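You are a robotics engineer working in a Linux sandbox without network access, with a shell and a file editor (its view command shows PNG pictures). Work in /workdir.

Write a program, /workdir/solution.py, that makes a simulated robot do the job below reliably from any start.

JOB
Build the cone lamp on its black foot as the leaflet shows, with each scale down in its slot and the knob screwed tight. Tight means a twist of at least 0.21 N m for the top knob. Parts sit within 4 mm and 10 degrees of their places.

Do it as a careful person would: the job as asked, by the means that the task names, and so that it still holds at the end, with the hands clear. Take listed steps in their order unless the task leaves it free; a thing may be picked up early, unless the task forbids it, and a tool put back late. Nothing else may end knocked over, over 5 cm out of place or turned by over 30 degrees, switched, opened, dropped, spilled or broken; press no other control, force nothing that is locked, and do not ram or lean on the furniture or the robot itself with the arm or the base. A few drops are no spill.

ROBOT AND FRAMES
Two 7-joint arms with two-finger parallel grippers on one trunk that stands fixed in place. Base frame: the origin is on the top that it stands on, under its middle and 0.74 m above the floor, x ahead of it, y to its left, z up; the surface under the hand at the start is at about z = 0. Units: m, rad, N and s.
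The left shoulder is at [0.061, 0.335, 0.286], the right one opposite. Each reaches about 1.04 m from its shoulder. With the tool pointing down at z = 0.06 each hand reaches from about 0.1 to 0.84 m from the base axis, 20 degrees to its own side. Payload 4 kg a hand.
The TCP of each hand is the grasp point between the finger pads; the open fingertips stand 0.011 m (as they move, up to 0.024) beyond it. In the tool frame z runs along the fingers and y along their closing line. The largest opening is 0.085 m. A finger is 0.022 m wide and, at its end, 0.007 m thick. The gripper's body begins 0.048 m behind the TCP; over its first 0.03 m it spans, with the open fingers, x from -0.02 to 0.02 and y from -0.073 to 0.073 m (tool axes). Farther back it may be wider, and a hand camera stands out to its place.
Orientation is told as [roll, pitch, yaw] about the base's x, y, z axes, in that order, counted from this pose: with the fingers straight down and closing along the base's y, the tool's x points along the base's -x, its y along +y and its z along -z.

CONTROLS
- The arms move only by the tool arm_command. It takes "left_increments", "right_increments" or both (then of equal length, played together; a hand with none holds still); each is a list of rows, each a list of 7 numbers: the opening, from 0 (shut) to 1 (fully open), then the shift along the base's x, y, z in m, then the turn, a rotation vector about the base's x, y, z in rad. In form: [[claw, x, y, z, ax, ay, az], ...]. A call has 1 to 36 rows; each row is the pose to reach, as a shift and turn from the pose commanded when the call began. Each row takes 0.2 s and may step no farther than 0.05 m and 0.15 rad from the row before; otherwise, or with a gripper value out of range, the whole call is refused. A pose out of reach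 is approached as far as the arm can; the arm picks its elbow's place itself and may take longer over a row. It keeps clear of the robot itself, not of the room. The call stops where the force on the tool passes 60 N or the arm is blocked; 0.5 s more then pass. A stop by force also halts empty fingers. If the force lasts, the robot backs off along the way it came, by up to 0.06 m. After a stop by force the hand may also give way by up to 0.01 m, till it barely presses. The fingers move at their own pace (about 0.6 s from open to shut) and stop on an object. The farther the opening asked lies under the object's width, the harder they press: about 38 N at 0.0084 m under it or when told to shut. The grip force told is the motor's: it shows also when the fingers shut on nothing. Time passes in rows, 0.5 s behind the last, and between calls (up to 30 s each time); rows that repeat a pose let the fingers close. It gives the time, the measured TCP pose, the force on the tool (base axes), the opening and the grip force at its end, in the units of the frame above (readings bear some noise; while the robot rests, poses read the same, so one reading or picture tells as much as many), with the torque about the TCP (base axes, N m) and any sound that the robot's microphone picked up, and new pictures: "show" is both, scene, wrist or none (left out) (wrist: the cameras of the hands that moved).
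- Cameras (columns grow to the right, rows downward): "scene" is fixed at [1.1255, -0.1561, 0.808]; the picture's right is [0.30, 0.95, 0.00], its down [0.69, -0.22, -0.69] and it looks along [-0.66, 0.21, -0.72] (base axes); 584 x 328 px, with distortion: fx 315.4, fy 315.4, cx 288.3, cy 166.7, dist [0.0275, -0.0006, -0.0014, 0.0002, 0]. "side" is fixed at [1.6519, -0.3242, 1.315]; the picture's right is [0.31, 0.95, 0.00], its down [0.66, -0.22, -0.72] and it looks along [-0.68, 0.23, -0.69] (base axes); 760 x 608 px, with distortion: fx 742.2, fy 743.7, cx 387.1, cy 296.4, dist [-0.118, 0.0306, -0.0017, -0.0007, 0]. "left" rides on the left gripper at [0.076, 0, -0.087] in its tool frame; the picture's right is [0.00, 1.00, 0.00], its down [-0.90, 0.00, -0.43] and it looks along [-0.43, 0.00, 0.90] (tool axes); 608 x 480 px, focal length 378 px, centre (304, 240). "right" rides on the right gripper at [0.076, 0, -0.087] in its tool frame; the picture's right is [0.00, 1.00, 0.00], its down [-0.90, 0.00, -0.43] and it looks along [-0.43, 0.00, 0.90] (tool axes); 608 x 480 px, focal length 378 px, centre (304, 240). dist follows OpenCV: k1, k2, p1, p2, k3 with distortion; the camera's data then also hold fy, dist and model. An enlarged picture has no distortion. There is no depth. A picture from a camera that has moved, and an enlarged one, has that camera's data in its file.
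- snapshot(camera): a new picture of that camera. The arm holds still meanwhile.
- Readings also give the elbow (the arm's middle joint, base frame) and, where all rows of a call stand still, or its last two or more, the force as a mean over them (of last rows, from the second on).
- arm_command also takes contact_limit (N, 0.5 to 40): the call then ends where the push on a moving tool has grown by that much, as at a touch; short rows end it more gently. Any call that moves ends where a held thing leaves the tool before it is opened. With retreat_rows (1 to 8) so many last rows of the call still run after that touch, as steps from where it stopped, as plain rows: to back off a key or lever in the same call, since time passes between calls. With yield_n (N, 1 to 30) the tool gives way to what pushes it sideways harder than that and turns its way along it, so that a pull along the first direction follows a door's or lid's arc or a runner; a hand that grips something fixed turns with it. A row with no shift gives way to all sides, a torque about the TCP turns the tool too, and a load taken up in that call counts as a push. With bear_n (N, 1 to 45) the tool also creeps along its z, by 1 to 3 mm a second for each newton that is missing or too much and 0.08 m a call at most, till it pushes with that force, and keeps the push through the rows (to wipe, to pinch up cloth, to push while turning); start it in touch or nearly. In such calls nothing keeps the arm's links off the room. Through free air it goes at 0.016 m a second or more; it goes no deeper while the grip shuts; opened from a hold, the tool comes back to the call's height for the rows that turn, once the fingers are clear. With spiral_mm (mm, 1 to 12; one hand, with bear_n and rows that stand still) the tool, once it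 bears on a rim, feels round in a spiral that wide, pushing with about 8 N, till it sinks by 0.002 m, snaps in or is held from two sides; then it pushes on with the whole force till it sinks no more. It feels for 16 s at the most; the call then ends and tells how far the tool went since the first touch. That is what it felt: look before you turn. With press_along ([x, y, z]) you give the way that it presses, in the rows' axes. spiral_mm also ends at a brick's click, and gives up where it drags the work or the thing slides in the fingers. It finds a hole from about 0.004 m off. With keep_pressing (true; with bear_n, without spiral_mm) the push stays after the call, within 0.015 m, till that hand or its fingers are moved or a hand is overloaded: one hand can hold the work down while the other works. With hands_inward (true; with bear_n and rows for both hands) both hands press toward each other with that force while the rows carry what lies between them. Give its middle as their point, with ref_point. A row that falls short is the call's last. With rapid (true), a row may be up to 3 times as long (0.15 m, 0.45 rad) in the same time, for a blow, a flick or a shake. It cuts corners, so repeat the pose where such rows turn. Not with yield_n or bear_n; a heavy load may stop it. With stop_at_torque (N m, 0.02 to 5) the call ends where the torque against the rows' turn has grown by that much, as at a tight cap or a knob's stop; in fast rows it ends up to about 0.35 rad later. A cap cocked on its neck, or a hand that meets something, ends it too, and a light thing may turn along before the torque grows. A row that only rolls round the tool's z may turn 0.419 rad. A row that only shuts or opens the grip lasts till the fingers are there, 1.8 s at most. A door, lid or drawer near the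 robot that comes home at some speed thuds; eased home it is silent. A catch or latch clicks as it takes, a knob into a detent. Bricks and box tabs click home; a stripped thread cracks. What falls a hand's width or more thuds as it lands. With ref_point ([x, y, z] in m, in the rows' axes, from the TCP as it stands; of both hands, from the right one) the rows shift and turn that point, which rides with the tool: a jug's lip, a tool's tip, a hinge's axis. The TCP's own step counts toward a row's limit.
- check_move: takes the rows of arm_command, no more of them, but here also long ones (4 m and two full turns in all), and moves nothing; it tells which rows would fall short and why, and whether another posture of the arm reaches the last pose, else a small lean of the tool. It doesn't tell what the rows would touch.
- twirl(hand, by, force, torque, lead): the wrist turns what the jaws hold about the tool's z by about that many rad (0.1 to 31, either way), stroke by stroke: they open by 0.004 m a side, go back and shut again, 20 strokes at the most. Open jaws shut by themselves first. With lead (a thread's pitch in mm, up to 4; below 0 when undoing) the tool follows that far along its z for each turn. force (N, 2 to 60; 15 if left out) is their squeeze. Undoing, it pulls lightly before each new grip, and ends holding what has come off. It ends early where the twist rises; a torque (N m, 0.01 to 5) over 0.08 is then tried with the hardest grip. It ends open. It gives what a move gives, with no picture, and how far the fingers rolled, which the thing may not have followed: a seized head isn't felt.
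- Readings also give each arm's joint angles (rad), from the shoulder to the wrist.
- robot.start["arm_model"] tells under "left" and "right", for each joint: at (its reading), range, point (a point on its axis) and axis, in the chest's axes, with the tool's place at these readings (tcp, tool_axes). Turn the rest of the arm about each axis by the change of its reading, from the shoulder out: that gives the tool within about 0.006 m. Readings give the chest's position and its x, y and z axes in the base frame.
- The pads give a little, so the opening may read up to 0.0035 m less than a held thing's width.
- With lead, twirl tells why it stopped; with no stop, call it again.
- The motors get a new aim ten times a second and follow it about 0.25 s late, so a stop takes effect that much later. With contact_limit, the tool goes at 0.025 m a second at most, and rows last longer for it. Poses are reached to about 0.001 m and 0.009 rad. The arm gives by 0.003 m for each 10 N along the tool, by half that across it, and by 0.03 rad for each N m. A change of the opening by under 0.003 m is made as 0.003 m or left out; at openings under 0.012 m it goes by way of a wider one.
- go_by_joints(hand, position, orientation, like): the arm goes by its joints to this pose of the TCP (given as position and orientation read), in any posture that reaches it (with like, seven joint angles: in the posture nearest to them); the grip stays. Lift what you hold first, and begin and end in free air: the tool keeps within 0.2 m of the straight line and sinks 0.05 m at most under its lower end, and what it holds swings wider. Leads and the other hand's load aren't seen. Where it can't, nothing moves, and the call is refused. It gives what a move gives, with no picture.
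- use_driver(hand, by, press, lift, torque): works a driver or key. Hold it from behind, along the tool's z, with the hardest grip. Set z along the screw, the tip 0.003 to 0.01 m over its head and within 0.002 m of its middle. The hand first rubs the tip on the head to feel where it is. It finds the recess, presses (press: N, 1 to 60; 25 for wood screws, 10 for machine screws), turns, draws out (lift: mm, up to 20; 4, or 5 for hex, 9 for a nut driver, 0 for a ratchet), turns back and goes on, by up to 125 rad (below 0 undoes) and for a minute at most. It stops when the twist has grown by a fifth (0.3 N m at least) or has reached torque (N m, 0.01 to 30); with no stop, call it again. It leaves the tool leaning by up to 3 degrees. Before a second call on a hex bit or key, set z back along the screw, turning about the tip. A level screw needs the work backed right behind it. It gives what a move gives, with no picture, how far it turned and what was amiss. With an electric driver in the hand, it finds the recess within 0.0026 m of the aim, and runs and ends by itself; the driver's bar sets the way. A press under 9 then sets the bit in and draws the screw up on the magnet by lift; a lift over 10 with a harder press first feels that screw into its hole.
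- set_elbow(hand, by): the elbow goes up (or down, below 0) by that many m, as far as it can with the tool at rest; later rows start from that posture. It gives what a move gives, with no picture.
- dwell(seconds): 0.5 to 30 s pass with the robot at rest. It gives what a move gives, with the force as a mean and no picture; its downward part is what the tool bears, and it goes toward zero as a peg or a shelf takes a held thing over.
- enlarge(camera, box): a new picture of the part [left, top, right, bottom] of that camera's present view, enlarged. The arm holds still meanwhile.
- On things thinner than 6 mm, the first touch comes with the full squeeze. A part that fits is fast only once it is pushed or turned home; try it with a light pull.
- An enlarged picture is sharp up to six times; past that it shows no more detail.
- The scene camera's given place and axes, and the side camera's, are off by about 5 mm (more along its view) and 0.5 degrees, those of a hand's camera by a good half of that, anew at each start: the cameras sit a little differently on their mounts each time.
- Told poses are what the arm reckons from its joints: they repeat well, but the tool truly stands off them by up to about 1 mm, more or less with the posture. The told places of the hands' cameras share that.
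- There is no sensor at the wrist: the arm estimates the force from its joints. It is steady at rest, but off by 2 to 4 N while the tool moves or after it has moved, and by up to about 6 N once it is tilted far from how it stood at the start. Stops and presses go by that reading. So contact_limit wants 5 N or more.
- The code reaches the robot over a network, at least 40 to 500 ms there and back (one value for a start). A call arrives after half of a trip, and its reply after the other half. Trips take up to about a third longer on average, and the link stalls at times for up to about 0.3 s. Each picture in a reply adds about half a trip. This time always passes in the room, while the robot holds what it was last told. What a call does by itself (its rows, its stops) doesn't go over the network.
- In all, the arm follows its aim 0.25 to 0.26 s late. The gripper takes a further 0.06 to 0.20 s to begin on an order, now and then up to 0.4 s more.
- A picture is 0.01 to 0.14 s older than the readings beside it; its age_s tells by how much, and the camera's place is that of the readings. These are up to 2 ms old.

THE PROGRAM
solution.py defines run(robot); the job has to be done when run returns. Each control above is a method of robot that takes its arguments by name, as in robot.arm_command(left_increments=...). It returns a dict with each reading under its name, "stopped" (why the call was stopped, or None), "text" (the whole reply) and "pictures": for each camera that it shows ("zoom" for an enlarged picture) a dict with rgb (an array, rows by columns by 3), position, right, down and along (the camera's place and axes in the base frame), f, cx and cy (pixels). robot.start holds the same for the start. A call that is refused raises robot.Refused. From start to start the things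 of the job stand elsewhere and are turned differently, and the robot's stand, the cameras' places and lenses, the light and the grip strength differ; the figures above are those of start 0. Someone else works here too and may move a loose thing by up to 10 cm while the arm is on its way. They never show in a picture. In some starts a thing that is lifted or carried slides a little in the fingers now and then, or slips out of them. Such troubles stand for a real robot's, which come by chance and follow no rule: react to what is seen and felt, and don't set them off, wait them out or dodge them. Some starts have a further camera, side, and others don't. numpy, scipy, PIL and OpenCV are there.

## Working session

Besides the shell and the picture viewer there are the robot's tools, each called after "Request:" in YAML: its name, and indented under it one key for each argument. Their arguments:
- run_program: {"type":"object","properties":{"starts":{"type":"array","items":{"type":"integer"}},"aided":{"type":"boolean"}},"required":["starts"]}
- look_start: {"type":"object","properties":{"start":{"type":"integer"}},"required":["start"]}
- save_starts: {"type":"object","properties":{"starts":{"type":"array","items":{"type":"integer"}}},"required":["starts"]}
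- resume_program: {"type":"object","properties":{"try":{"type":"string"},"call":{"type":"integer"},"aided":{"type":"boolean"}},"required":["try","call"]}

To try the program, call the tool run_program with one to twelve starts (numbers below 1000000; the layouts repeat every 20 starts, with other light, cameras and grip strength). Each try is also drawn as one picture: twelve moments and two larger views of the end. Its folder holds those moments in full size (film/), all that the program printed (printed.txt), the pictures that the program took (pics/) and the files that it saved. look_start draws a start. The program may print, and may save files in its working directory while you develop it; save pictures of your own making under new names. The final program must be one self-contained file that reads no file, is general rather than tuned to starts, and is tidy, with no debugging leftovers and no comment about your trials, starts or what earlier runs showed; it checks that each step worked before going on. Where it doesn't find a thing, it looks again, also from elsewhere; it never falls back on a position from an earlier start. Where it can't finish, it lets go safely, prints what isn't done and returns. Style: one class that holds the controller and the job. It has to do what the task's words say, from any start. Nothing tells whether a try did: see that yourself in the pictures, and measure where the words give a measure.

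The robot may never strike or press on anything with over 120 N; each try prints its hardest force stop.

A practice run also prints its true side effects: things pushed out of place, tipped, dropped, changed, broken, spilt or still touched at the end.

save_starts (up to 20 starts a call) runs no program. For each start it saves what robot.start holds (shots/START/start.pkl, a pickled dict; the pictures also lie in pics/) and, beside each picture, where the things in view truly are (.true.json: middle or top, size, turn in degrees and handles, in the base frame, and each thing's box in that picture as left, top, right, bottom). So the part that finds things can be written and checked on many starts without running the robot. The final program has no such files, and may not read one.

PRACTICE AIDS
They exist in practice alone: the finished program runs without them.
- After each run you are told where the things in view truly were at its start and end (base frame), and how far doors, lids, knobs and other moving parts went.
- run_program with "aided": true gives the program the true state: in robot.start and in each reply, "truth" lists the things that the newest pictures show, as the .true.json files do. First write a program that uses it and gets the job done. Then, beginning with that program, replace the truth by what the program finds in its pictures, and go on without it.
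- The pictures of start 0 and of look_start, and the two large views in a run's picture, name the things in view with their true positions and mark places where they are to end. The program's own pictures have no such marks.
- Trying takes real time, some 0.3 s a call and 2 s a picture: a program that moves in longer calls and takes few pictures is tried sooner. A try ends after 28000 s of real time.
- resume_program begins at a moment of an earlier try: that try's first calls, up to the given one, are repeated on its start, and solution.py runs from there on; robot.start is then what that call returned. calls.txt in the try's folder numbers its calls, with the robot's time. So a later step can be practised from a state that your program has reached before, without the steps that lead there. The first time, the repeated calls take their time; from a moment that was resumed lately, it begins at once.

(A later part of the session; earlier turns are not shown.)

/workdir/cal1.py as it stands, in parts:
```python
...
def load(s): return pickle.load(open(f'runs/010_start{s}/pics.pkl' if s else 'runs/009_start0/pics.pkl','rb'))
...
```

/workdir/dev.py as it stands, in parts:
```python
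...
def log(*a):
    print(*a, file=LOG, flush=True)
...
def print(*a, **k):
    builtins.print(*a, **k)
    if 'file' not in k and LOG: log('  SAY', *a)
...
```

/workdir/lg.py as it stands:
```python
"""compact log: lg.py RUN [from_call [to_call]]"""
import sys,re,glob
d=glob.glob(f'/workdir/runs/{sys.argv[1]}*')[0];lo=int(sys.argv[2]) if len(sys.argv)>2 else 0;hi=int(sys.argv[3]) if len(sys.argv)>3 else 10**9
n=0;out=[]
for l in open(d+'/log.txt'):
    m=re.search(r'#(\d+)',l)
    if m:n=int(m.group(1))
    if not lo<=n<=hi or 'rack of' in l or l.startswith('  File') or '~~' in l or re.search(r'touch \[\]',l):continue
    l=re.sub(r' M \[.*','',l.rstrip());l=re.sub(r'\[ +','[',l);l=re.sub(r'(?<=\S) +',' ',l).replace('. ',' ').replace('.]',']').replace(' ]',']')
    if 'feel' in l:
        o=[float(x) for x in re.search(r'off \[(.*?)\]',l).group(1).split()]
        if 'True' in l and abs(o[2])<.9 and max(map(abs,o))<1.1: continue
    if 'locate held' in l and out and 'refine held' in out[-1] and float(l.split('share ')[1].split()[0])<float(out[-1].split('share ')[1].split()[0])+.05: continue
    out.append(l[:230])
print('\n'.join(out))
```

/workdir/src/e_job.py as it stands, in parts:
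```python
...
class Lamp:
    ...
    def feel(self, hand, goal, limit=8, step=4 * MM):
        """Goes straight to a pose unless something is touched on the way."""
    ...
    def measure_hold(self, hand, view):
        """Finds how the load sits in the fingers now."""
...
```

View /workdir/v/a.png

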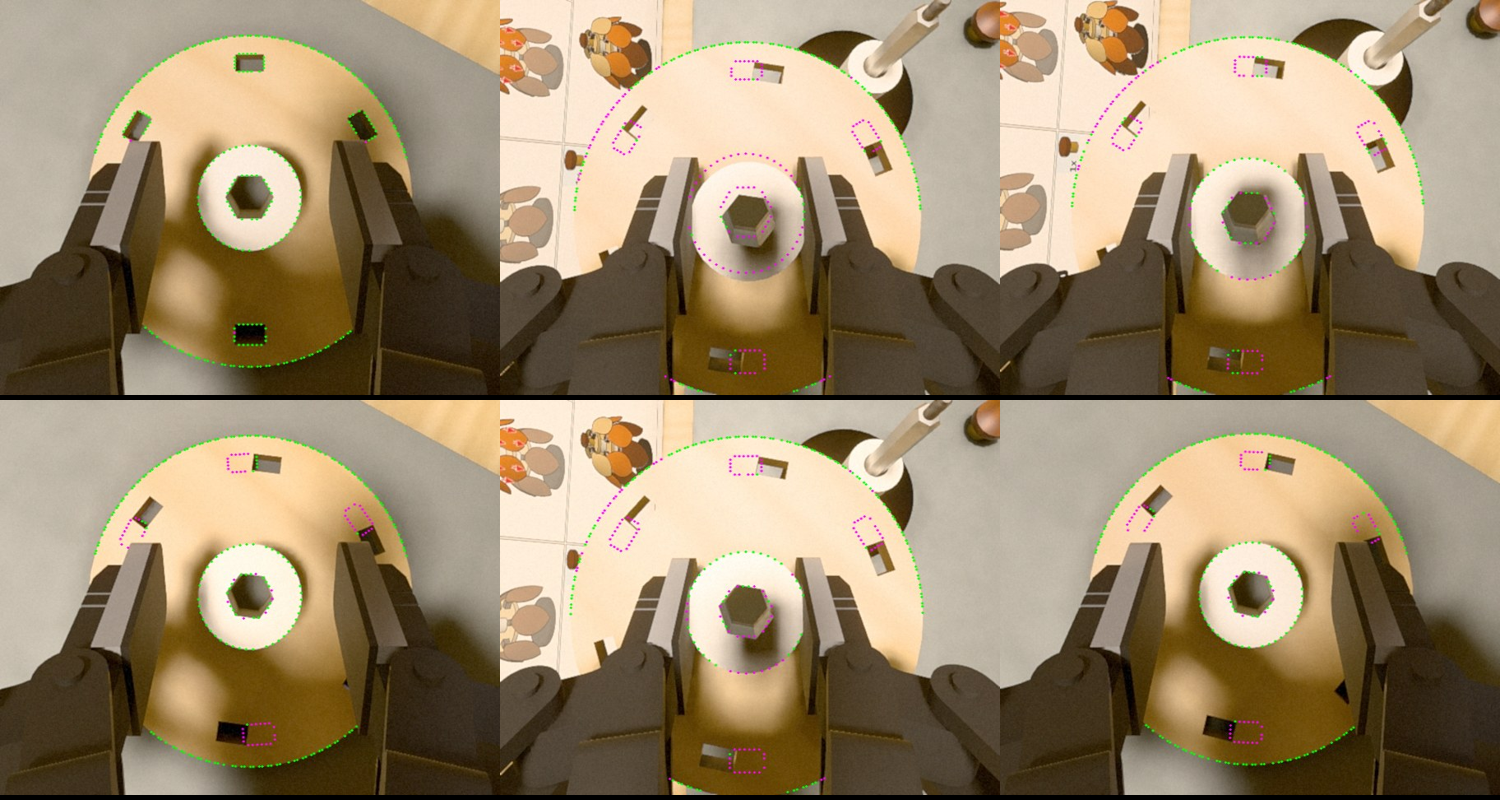

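```bash
cd /workdir && cat > t19.py <<'EOF'
from vo import *
import re
rows={}
for d in sorted(glob.glob('runs/02[49]_*')+glob.glob('runs/032_*')):
    L=open(d+'/log.txt').read()
    for m in re.finditer(r'locate (\w+ ring|sleeve|knob) v(\d+) .*\n(?:.*feel.*\n|.*#.*\n)*    grip True w (\S+) f (\S+)(?:.*\n){1,8}?    refine held v(\d+) \[(.*?)\] share (\S+)',L):
        try: v=pickle.load(open(f'{d}/v{m[5]}.pkl','rb'))
        except Exception: continue
        y=v['hold'][1,:3];a=np.degrees(np.arctan2(y[1],y[0]))
        rows.setdefault(m[1],[]).append((round((a+1)%60-1),float(m[3]),round(float(m[4])),float(m[7])))
for k,r in rows.items(): print(k,sorted(r))
EOF
python t19.py
```

```text
sleeve [(0, 33.5, 22, 0.85), (0, 34.0, 26, 0.81), (15, 33.3, 32, 0.89), (15, 34.0, 21, 0.82), (15, 34.0, 27, 0.88), (15, 34.0, 38, 0.84), (30, 33.1, 23, 0.88), (30, 33.1, 36, 0.7), (30, 33.2, 26, 0.9), (30, 33.5, 26, 0.83), (30, 33.5, 34, 0.91), (30, 33.6, 24, 0.77), (30, 33.6, 35, 0.8), (30, 33.6, 36, 0.76), (30, 33.8, 32, 0.81), (30, 33.9, 34, 0.81), (30, 34.0, 28, 0.93), (30, 34.1, 23, 0.84), (45, 32.8, 32, 0.85), (45, 32.8, 32, 0.92), (45, 33.5, 22, 0.84), (45, 33.6, 23, 0.92), (45, 33.6, 24, 0.9), (45, 33.6, 28, 0.91), (45, 33.6, 36, 0.91), (45, 34.0, 28, 0.83)]
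large ring [(0, 29.9, 24, 0.73), (0, 29.9, 36, 0.61), (0, 30.0, 23, 0.79), (0, 30.0, 26, 0.7), (0, 30.0, 27, 0.8), (0, 30.0, 40, 0.73), (0, 30.0, 40, 0.8), (15, 28.8, 27, 0.82), (30, 29.1, 30, 0.49), (30, 29.1, 31, 0.39), (30, 29.1, 31, 0.5), (30, 29.1, 32, 0.49), (30, 29.9, 23, 0.7), (30, 29.9, 26, 0.74), (30, 29.9, 29, 0.72), (30, 30.0, 21, 0.72), (30, 30.0, 23, 0.65), (30, 30.0, 24, 0.65), (30, 30.0, 26, 0.63), (30, 30.0, 27, 0.72), (30, 30.0, 28, 0.72), (30, 30.0, 29, 0.74), (30, 30.0, 29, 0.74), (30, 30.0, 31, 0.71), (30, 30.0, 33, 0.75), (30, 30.0, 34, 0.55), (30, 30.0, 36, 0.74), (30, 30.0, 40, 0.63), (30, 30.1, 35, 0.38), (30, 30.1, 39, 0.73)]
medium ring [(0, 29.9, 37, 0.87), (15, 28.7, 20, 0.84), (15, 28.7, 36, 0.86), (15, 28.8, 20, 0.79), (15, 28.8, 22, 0.79), (15, 28.8, 22, 0.79), (15, 28.8, 23, 0.8), (15, 28.8, 24, 0.76), (15, 28.8, 25, 0.08), (15, 28.8, 25, 0.79), (15, 28.8, 27, 0.74), (15, 28.8, 27, 0.78), (15, 28.8, 32, 0.79), (15, 28.8, 35, 0.8), (15, 28.8, 37, 0.77), (15, 28.9, 31, 0.79), (30, 29.9, 22, 0.8), (30, 29.9, 27, 0.82), (30, 30.0, 24, 0.84), (30, 30.0, 28, 0.85), (30, 30.0, 28, 0.85), (30, 30.0, 28, 0.87), (30, 30.0, 33, 0.83), (30, 30.0, 38, 0.76), (30, 30.0, 38, 0.84)]
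small ring [(0, 56.1, 27, 0.91), (20, 57.5, 24, 0.79), (20, 57.6, 26, 0.79), (30, 55.9, 26, 0.61), (30, 55.9, 29, 0.49), (30, 55.9, 34, 0.57), (30, 55.9, 35, 0.66), (30, 56.0, 27, 0.59), (30, 56.0, 31, 0.65), (30, 56.0, 31, 0.71), (30, 56.0, 32, 0.55), (30, 56.0, 32, 0.62), (30, 56.0, 33, 0.55), (30, 56.0, 34, 0.57), (30, 56.0, 38, 0.62), (30, 56.1, 24, 0.8), (30, 56.2, 22, 0.54), (30, 56.2, 25, 0.58), (30, 56.2, 34, 0.55), (40, 57.8, 30, 0.71), (45, 58.0, 36, 0.63), (50, 57.6, 23, 0.65), (50, 57.6, 26, 0.88), (50, 57.6, 28, 0.93)]
knob [(0, 17.6, 22, 0.49), (0, 17.6, 29, 0.53), (15, 31.1, 37, 0.81), (15, 31.2, 38, 0.76), (22, 31.2, 27, 0.62), (22, 31.2, 33, 0.78), (22, 31.2, 39, 0.78), (23, 31.2, 29, 0.84), (23, 31.2, 36, 0.79), (23, 31.2, 36, 0.87), (23, 31.3, 24, 0.61), (23, 31.4, 21, 0.12), (23, 31.4, 31, 0.05), (30, 31.2, 29, 0.74), (37, 31.2, 27, 0.72), (37, 31.2, 29, 0.82), (38, 31.2, 26, 0.81), (38, 31.2, 30, 0.76), (38, 31.2, 30, 0.81), (45, 31.2, 26, 0.8), (45, 31.2, 28, 0.65), (45, 31.3, 22, 0.83), (45, 31.4, 22, 0.79), (52, 31.2, 22, 0.81), (52, 31.2, 27, 0.72), (52, 31.2, 33, 0.81), (52, 31.2, 37, 0.82), (53, 31.2, 23, 0.73), (53, 31.2, 27, 0.72)]
```

```bash
cd /workdir
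python lg.py 032_start37 60 110 | head -30; grep -n -E "DROP|tumbled|SAY|GIVEUP|hand_over|lay_down" runs/032_start{37,40,44}/log.txt | cut -d/ -f2- | sed 's/032_start//; s/.log.txt//' | cut -c1-170
```

```text
clear_round_foot #62 t=104 cpu=11
   plan medium ring at [571.6 -165.8 9.7] yaw 4.6 lean 0.6: right cost 0.1 tool lean 24 lift [0 0 45] posture [0.6 0.8 -2]
   plan small ring at [327.7 52.1 12.2] yaw 64.2 lean 1.1: left cost 95.8 tool lean 20 lift [-29.4 -69 12] posture [0.4 0.8 -2.5]
set_aside small ring #62 t=104 cpu=12
   plan small ring at [327.7 52.1 12.2] yaw 64.2 lean 1.1: left cost 72.6 tool lean 49 lift [22.4 -32.8 45] posture [0.1 1.7 -3.1]
drag small ring #62 t=104 cpu=13
    feel #66 False off [0.2 -0 4] F [0.1 -1.9 3.9]
search small ring #68 t=134 cpu=19
    detect small ring v16 [327.2 52.5 12] yaw 64.6 lean 2.1 share 0.95 n 154
   plan small ring at [327.2 52.5 12] yaw 64.6 lean 2.1: left cost 93.9 tool lean 22 lift [-29.2 -69.1 12] posture [0.4 0.8 -2.5]
set_aside small ring #71 t=138 cpu=20
   plan small ring at [327.2 52.5 12] yaw 64.6 lean 2.1: left cost 67.1 tool lean 50 lift [22.3 -33.4 44.5] posture [0.1 1.7 -3.1]
drag small ring #71 t=138 cpu=21
    feel #75 False off [0.4 -0.2 4.2] F [0.6 -2.6 4.2]
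search small ring #77 t=159 cpu=27
    detect small ring v17 [327.2 52.6 11.9] yaw 64.4 lean 2.2 share 0.97 n 154
   plan small ring at [327.2 52.6 11.9] yaw 64.4 lean 2.2: left cost 96.2 tool lean 22 lift [-30 -68.8 12] posture [0.4 0.8 -2.5]
set_aside small ring #80 t=164 cpu=28
   plan small ring at [327.2 52.6 11.9] yaw 64.4 lean 2.2: left cost 66.2 tool lean 50 lift [22 -33.6 44.6] posture [0.1 1.7 -3.1]
drag small ring #80 t=164 cpu=29
    feel #84 False off [-0.3 0.4 4.3] F [0.7 -3.5 2.4]
search small ring #86 t=186 cpu=35
    detect small ring v18 [327.2 52.5 11.2] yaw 64.4 lean 2.3 share 0.96 n 154
   plan knob at [608.8 81.5 9] yaw 7.9 lean 3.6: left cost 0.1 tool lean 4 lift [0 0 45] posture [-0.1 1.1 1.1]
thread sleeve #89 t=190 cpu=36
   plan sleeve at [539.2 11.9 10.5] yaw 4.0 lean 0.2: left cost 0.4 tool lean 60 lift [0 0 45] posture [-1 1.4 2.4]
   plan sleeve at [539.2 11.9 10.5] yaw 4.0 lean 0.2: left cost 0.4 tool lean 60 lift [0 0 45] posture [-1 1.4 2.4]
    locate sleeve v19 [0.6 1.1 0.4 -0 0.3 -1.5] share 0.76 n 157
    grip True w 33.5 f 26.0 F [-1.8 1.1 1.7]
    locate foot v20 [0.6 0 -0.3 -0.2 -0 -0] share 0.52 n 77
37:87:DROP large scale 71 [ 614.  -289.8  172.2] yaw 135.1 lean 0.2
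37:88:  SAY again the large scale slipped out of the fingers
37:92:    tumbled large scale v31 [ 612. -287.  107.] [135.  36.  -2.] weight 0.45 share 0.64 n 350
37:100:  SAY again the large scale slipped out of the fingers
37:104:    tumbled large scale v36 [ 485. -164.   14.] [110. -70.   2.] weight 0.54 share 0.78 n 346
37:106:hand_over large scale #194 t=386 cpu=59
37:131:DROP large scale 150 [ 688.1 -217.4  252.2] yaw 134.9 lean 5.6
37:133:  SAY again the large scale slipped out of the fingers
37:137:    tumbled large scale v46 [ 594. -175.   25.] [108. -66.  32.] weight 0.59 share 0.78 n 471
37:139:hand_over large scale #261 t=513 cpu=71
37:182:DROP large scale 45 [ 637.7 -311.9  147.6] yaw -44.8 lean 0.0
37:183:  SAY again the large scale slipped out of the fingers
37:187:    tumbled large scale v59 [ 637. -312.  102.] [-45.   1.   0.] weight 0.50 share 0.68 n 433
37:226:DROP large scale 96 [ 758.  -147.3  198.6] yaw 134.7 lean 5.5
37:227:  SAY again the large scale slipped out of the fingers
37:231:    tumbled large scale v70 [605. -87.  15.] [ 70. -70.   1.] weight 0.60 share 0.81 n 447
37:233:hand_over large scale #425 t=824 cpu=95
37:317:DROP medium scale 23 [318.6 288.  125.7] yaw -44.8 lean 0.9
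37:318:  SAY again the medium scale slipped out of the fingers
37:322:    tumbled medium scale v92 [318. 289. 102.] [-47.  -0.   0.] weight 0.53 share 0.70 n 457
37:374:DROP medium scale 99 [224.  241.7 202.2] yaw 135.3 lean 1.1
37:376:  SAY again the medium scale slipped out of the fingers
37:380:    tumbled medium scale v106 [224. 240. 101.] [135.  -1.   0.] weight 0.56 share 0.75 n 461
37:417:DROP medium scale 72 [153.3 171.8 175.3] yaw 135.1 lean 1.1
37:418:  SAY again the medium scale slipped out of the fingers
37:422:    tumbled medium scale v117 [153. 170. 101.] [135.  -1.   0.] weight 0.60 share 0.79 n 462
37:445:  SAY Trying again: there is no way to take the small ring.
37:453:  SAY Trying again: there is no way to take the small ring.
37:461:  SAY Trying again: there is no way to take the small ring.
37:469:  SAY Trying again: there is no way to take the small ring.
37:508:  SAY EXC RuntimeError: there is no way to take the small ring
40:77:DROP large scale 122 [ 637.8 -312.8  224.4] yaw -45.0 lean 0.4
40:79:  SAY again the large scale slipped out of the fingers
40:83:    tumbled large scale v30 [ 637. -312.  101.] [-45.   1.   0.] weight 0.57 share 0.77 n 441
40:105:DROP large scale 201 [ 614.3 -289.3  302.1] yaw 135.1 lean 0.3
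40:107:  SAY again the large scale slipped out of the fingers
40:111:    tumbled large scale v38 [ 614. -289.  101.] [137.   0.  -0.] weight 0.57 share 0.77 n 408
40:222:DROP medium scale 100 [320.3 289.3 201.3] yaw -45.0 lean 0.7
40:224:  SAY again the medium scale slipped out of the fingers
40:228:    tumbled medium scale v64 [339. 289.  33.] [149. -43. 148.] weight 0.26 share 0.38 n 327
40:229:    tumbled medium scale v64 [309. 308.  40.] [ -47.   -7. -172.] weight 0.33 share 0.52 n 258
40:230:    tumbled medium scale v67 [307. 307.  40.] [ -46.   -7. -176.] weight 0.39 share 0.57 n 325
40:232:hand_over medium scale #415 t=723 cpu=77
40:236:    tumbled medium scale v71 [323. 287. 105.] [-44.  51.  -1.] weight 0.40 share 0.59 n 312
40:237:    tumbled medium scale v71 [323. 287. 106.] [-44.  51.  -1.] weight 0.40 share 0.60 n 313
40:238:    tumbled medium scale v74 [323. 286. 106.] [-44.  51.  -0.] weight 0.45 share 0.62 n 406
40:239:  SAY again there is no way to bring the medium scale to its place
40:240:GIVEUP there is no way to bring the medium scale to its place
40:241:  SAY giveup 1 there is no way to bring the medium scale to its place
40:248:DROP medium scale 99 [295.6 313.1 201. ] yaw 135.0 lean 0.9
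40:250:  SAY again the medium scale slipped out of the fingers
40:254:    tumbled medium scale v79 [389. 338.  55.] [-111.   19.   62.] weight 0.20 share 0.26 n 482
40:255:    tumbled medium scale v79 [231. 475.   7.] [115. -37. -92.] weight 0.47 share 0.65 n 404
40:257:hand_over medium scale #474 t=873 cpu=131
40:332:DROP medium scale 154 [225.2 241.9 255.9] yaw 134.9 lean 0.9
40:334:  SAY again the medium scale slipped out of the fingers
40:338:    tumbled medium scale v99 [226. 241. 100.] [136.  -1.  -0.] weight 0.58 share 0.79 n 427
44:78:DROP large scale 124 [ 687.1 -217.8  225.2] yaw 135.2 lean 4.5
44:80:  SAY again the large scale slipped out of the fingers
44:84:    tumbled large scale v30 [ 509. -312.   48.] [65. 19. 98.] weight 0.24 share 0.33 n 423
44:85:    tumbled large scale v30 [ 514. -221.   14.] [135. -70.  -1.] weight 0.50 share 0.73 n 326
44:87:hand_over large scale #150 t=286 cpu=35
44:91:    tumbled large scale v34 [ 514. -221.   14.] [134. -70.  -1.] weight 0.52 share 0.76 n 331
44:92:  SAY again there is no way to bring the large scale to its place
44:93:GIVEUP there is no way to bring the large scale to its place
44:94:  SAY giveup 0 there is no way to bring the large scale to its place
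44:133:DROP large scale 45 [ 708.9 -241.2  147.6] yaw -44.8 lean 0.3
44:134:  SAY again the large scale slipped out of the fingers
44:138:    tumbled large scale v45 [ 709. -240.  102.] [-45.  -0.   0.] weight 0.55 share 0.73 n 456
44:160:DROP large scale 45 [ 754.9 -146.3  147.2] yaw 135.1 lean 0.2
44:161:  SAY again the large scale slipped out of the fingers
44:165:    tumbled large scale v53 [ 755. -146.  106.] [135.  15.  -0.] weight 0.52 share 0.68 n 510
44:259:DROP medium scale 23 [318.7 289.8 125.4] yaw -44.7 lean 0.7
44:260:  SAY again the medium scale slipped out of the fingers
44:264:    tumbled medium scale v75 [320. 288. 106.] [-45.  17.   0.] weight 0.57 share 0.76 n 443
44:300:DROP medium scale 127 [295.1 312.4 228.7] yaw 135.3 lean 0.9
44:302:  SAY again the medium scale slipped out of the fingers
44:306:    tumbled medium scale v85 [293. 316. 106.] [136.  50.   0.] weight 0.45 share 0.66 n 335
44:323:  SAY again the medium scale doesn't show in the fingers
44:337:DROP medium scale 34 [248.3 218.9 136.8] yaw -44.9 lean 0.9
44:338:  SAY again the medium scale slipped out of the fingers
44:339:GIVEUP the medium scale slipped out of the fingers
44:340:  SAY giveup 1 the medium scale slipped out of the fingers
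44:426:DROP small scale 23 [344.3 123.4 125.2] yaw -44.8 lean 0.5
44:427:  SAY again the small scale slipped out of the fingers
44:431:    tumbled small scale v111 [345. 121. 108.] [-45.  22.  13.] weight 0.55 share 0.73 n 442
44:451:DROP small scale 187 [414.6 194.3 288.4] yaw -44.9 lean 0.5
44:453:  SAY again the small scale slipped out of the fingers
44:457:    tumbled small scale v118 [502.  92.  14.] [-30. -71.   1.] weight 0.61 share 0.84 n 393
44:459:hand_over small scale #754 t=1474 cpu=119
44:463:    tumbled small scale v122 [501.  92.  15.] [-30. -70.   1.] weight 0.63 share 0.90 n 347
44:464:  SAY again there is no way to bring the small scale to its place
44:465:GIVEUP there is no way to bring the small scale to its place
44:466:  SAY giveup 2 there is no way to bring the small scale to its place
44:488:DROP small scale 102 [274.1  52.9 204.2] yaw -44.7 lean 0.4
44:490:  SAY again the small scale slipped out of the fingers
44:494:    tumbled small scale v130 [276. -48.  60.] [84. 40. 68.] weight 0.26 share 0.37 n 341
44:495:    tumbled small scale v130 [354. -84.  50.] [-165.    9.  -51.] weight 0.27 share 0.39 n 341
44:496:    tumbled small scale v133 [ 385. -195.   34.] [ 87.  16. 106.] weight 0.34 share 0.45 n 487
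44:498:hand_over small scale #845 t=1687 cpu=167
44:503:    tumbled small scale v138 [ 379. -170.   48.] [80. 26. 63.] weight 0.27 share 0.38 n 371
44:504:    tumbled small scale v138 [ 493. -283.   64.] [74. 33. 48.] weight 0.25 share 0.36 n 374
44:505:    tumbled small scale v141 [ 414. -226.   36.] [ 81.  15. 113.] weight 0.32 share 0.40 n 617
44:506:    tumbled small scale v145 [ 338. -154.   19.] [  13.   -1. -135.] weight 0.30 share 0.36 n 758
44:511:    tumbled small scale v150 [369. -71.  16.] [-92. -39.  90.] weight 0.41 share 0.81 n 158
44:512:    tumbled small scale v150 [369. -71.  16.] [-92. -39.  90.] weight 0.42 share 0.81 n 163
44:513:    tumbled small scale v153 [ 400. -216.   31.] [ 80.  14. 116.] weight 0.31 share 0.39 n 580
44:517:    tumbled small scale v157 [369. -71.  18.] [-91. -38.  89.] weight 0.42 share 0.77 n 179
44:518:    tumbled small scale v157 [369. -70.  18.] [-91. -37.  88.] weight 0.42 share 0.77 n 178
44:519:    tumbled small scale v160 [370. -71.  17.] [-92. -38.  91.] weight 0.45 share 0.73 n 238
44:520:  SAY again there is no way to bring the small scale to its place
44:521:GIVEUP there is no way to bring the small scale to its place
44:522:  SAY giveup 2 there is no way to bring the small scale to its place
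```

```bash
cd /workdir && wc -l src/*.py && cat build.sh
```

```text
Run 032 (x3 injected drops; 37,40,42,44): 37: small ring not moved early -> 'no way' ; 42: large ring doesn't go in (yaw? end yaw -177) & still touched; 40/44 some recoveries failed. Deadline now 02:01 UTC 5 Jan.
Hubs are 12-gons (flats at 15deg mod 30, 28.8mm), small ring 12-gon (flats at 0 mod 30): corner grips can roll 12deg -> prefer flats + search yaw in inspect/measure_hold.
  172 src/a_geom.py
  171 src/b_models.py
  281 src/c_vision.py
   73 src/d_arm.py
  872 src/e_job.py
    5 src/z_run.py
 1574 total
#!/bin/bash
# build.sh [final | MAINFILE]
cd /workdir
if [ "$1" = final ]; then cat src/[a-z]_*.py > solution.py; else
{ cat src/[a-y]_*.py; echo; echo "STEPS=[n for n in 'survey thread insert_scale move_up set_knob tighten_knob search follow clear_round_foot set_aside drag hand_over review hunt retrieve stow lay_down'.split() if hasattr(Lamp,n)]"; echo "def MAIN(d): d.build()"; cat dev.py; [ -n "$1" ] && cat $1; } > solution.py; fi
python -c "import solution"
```

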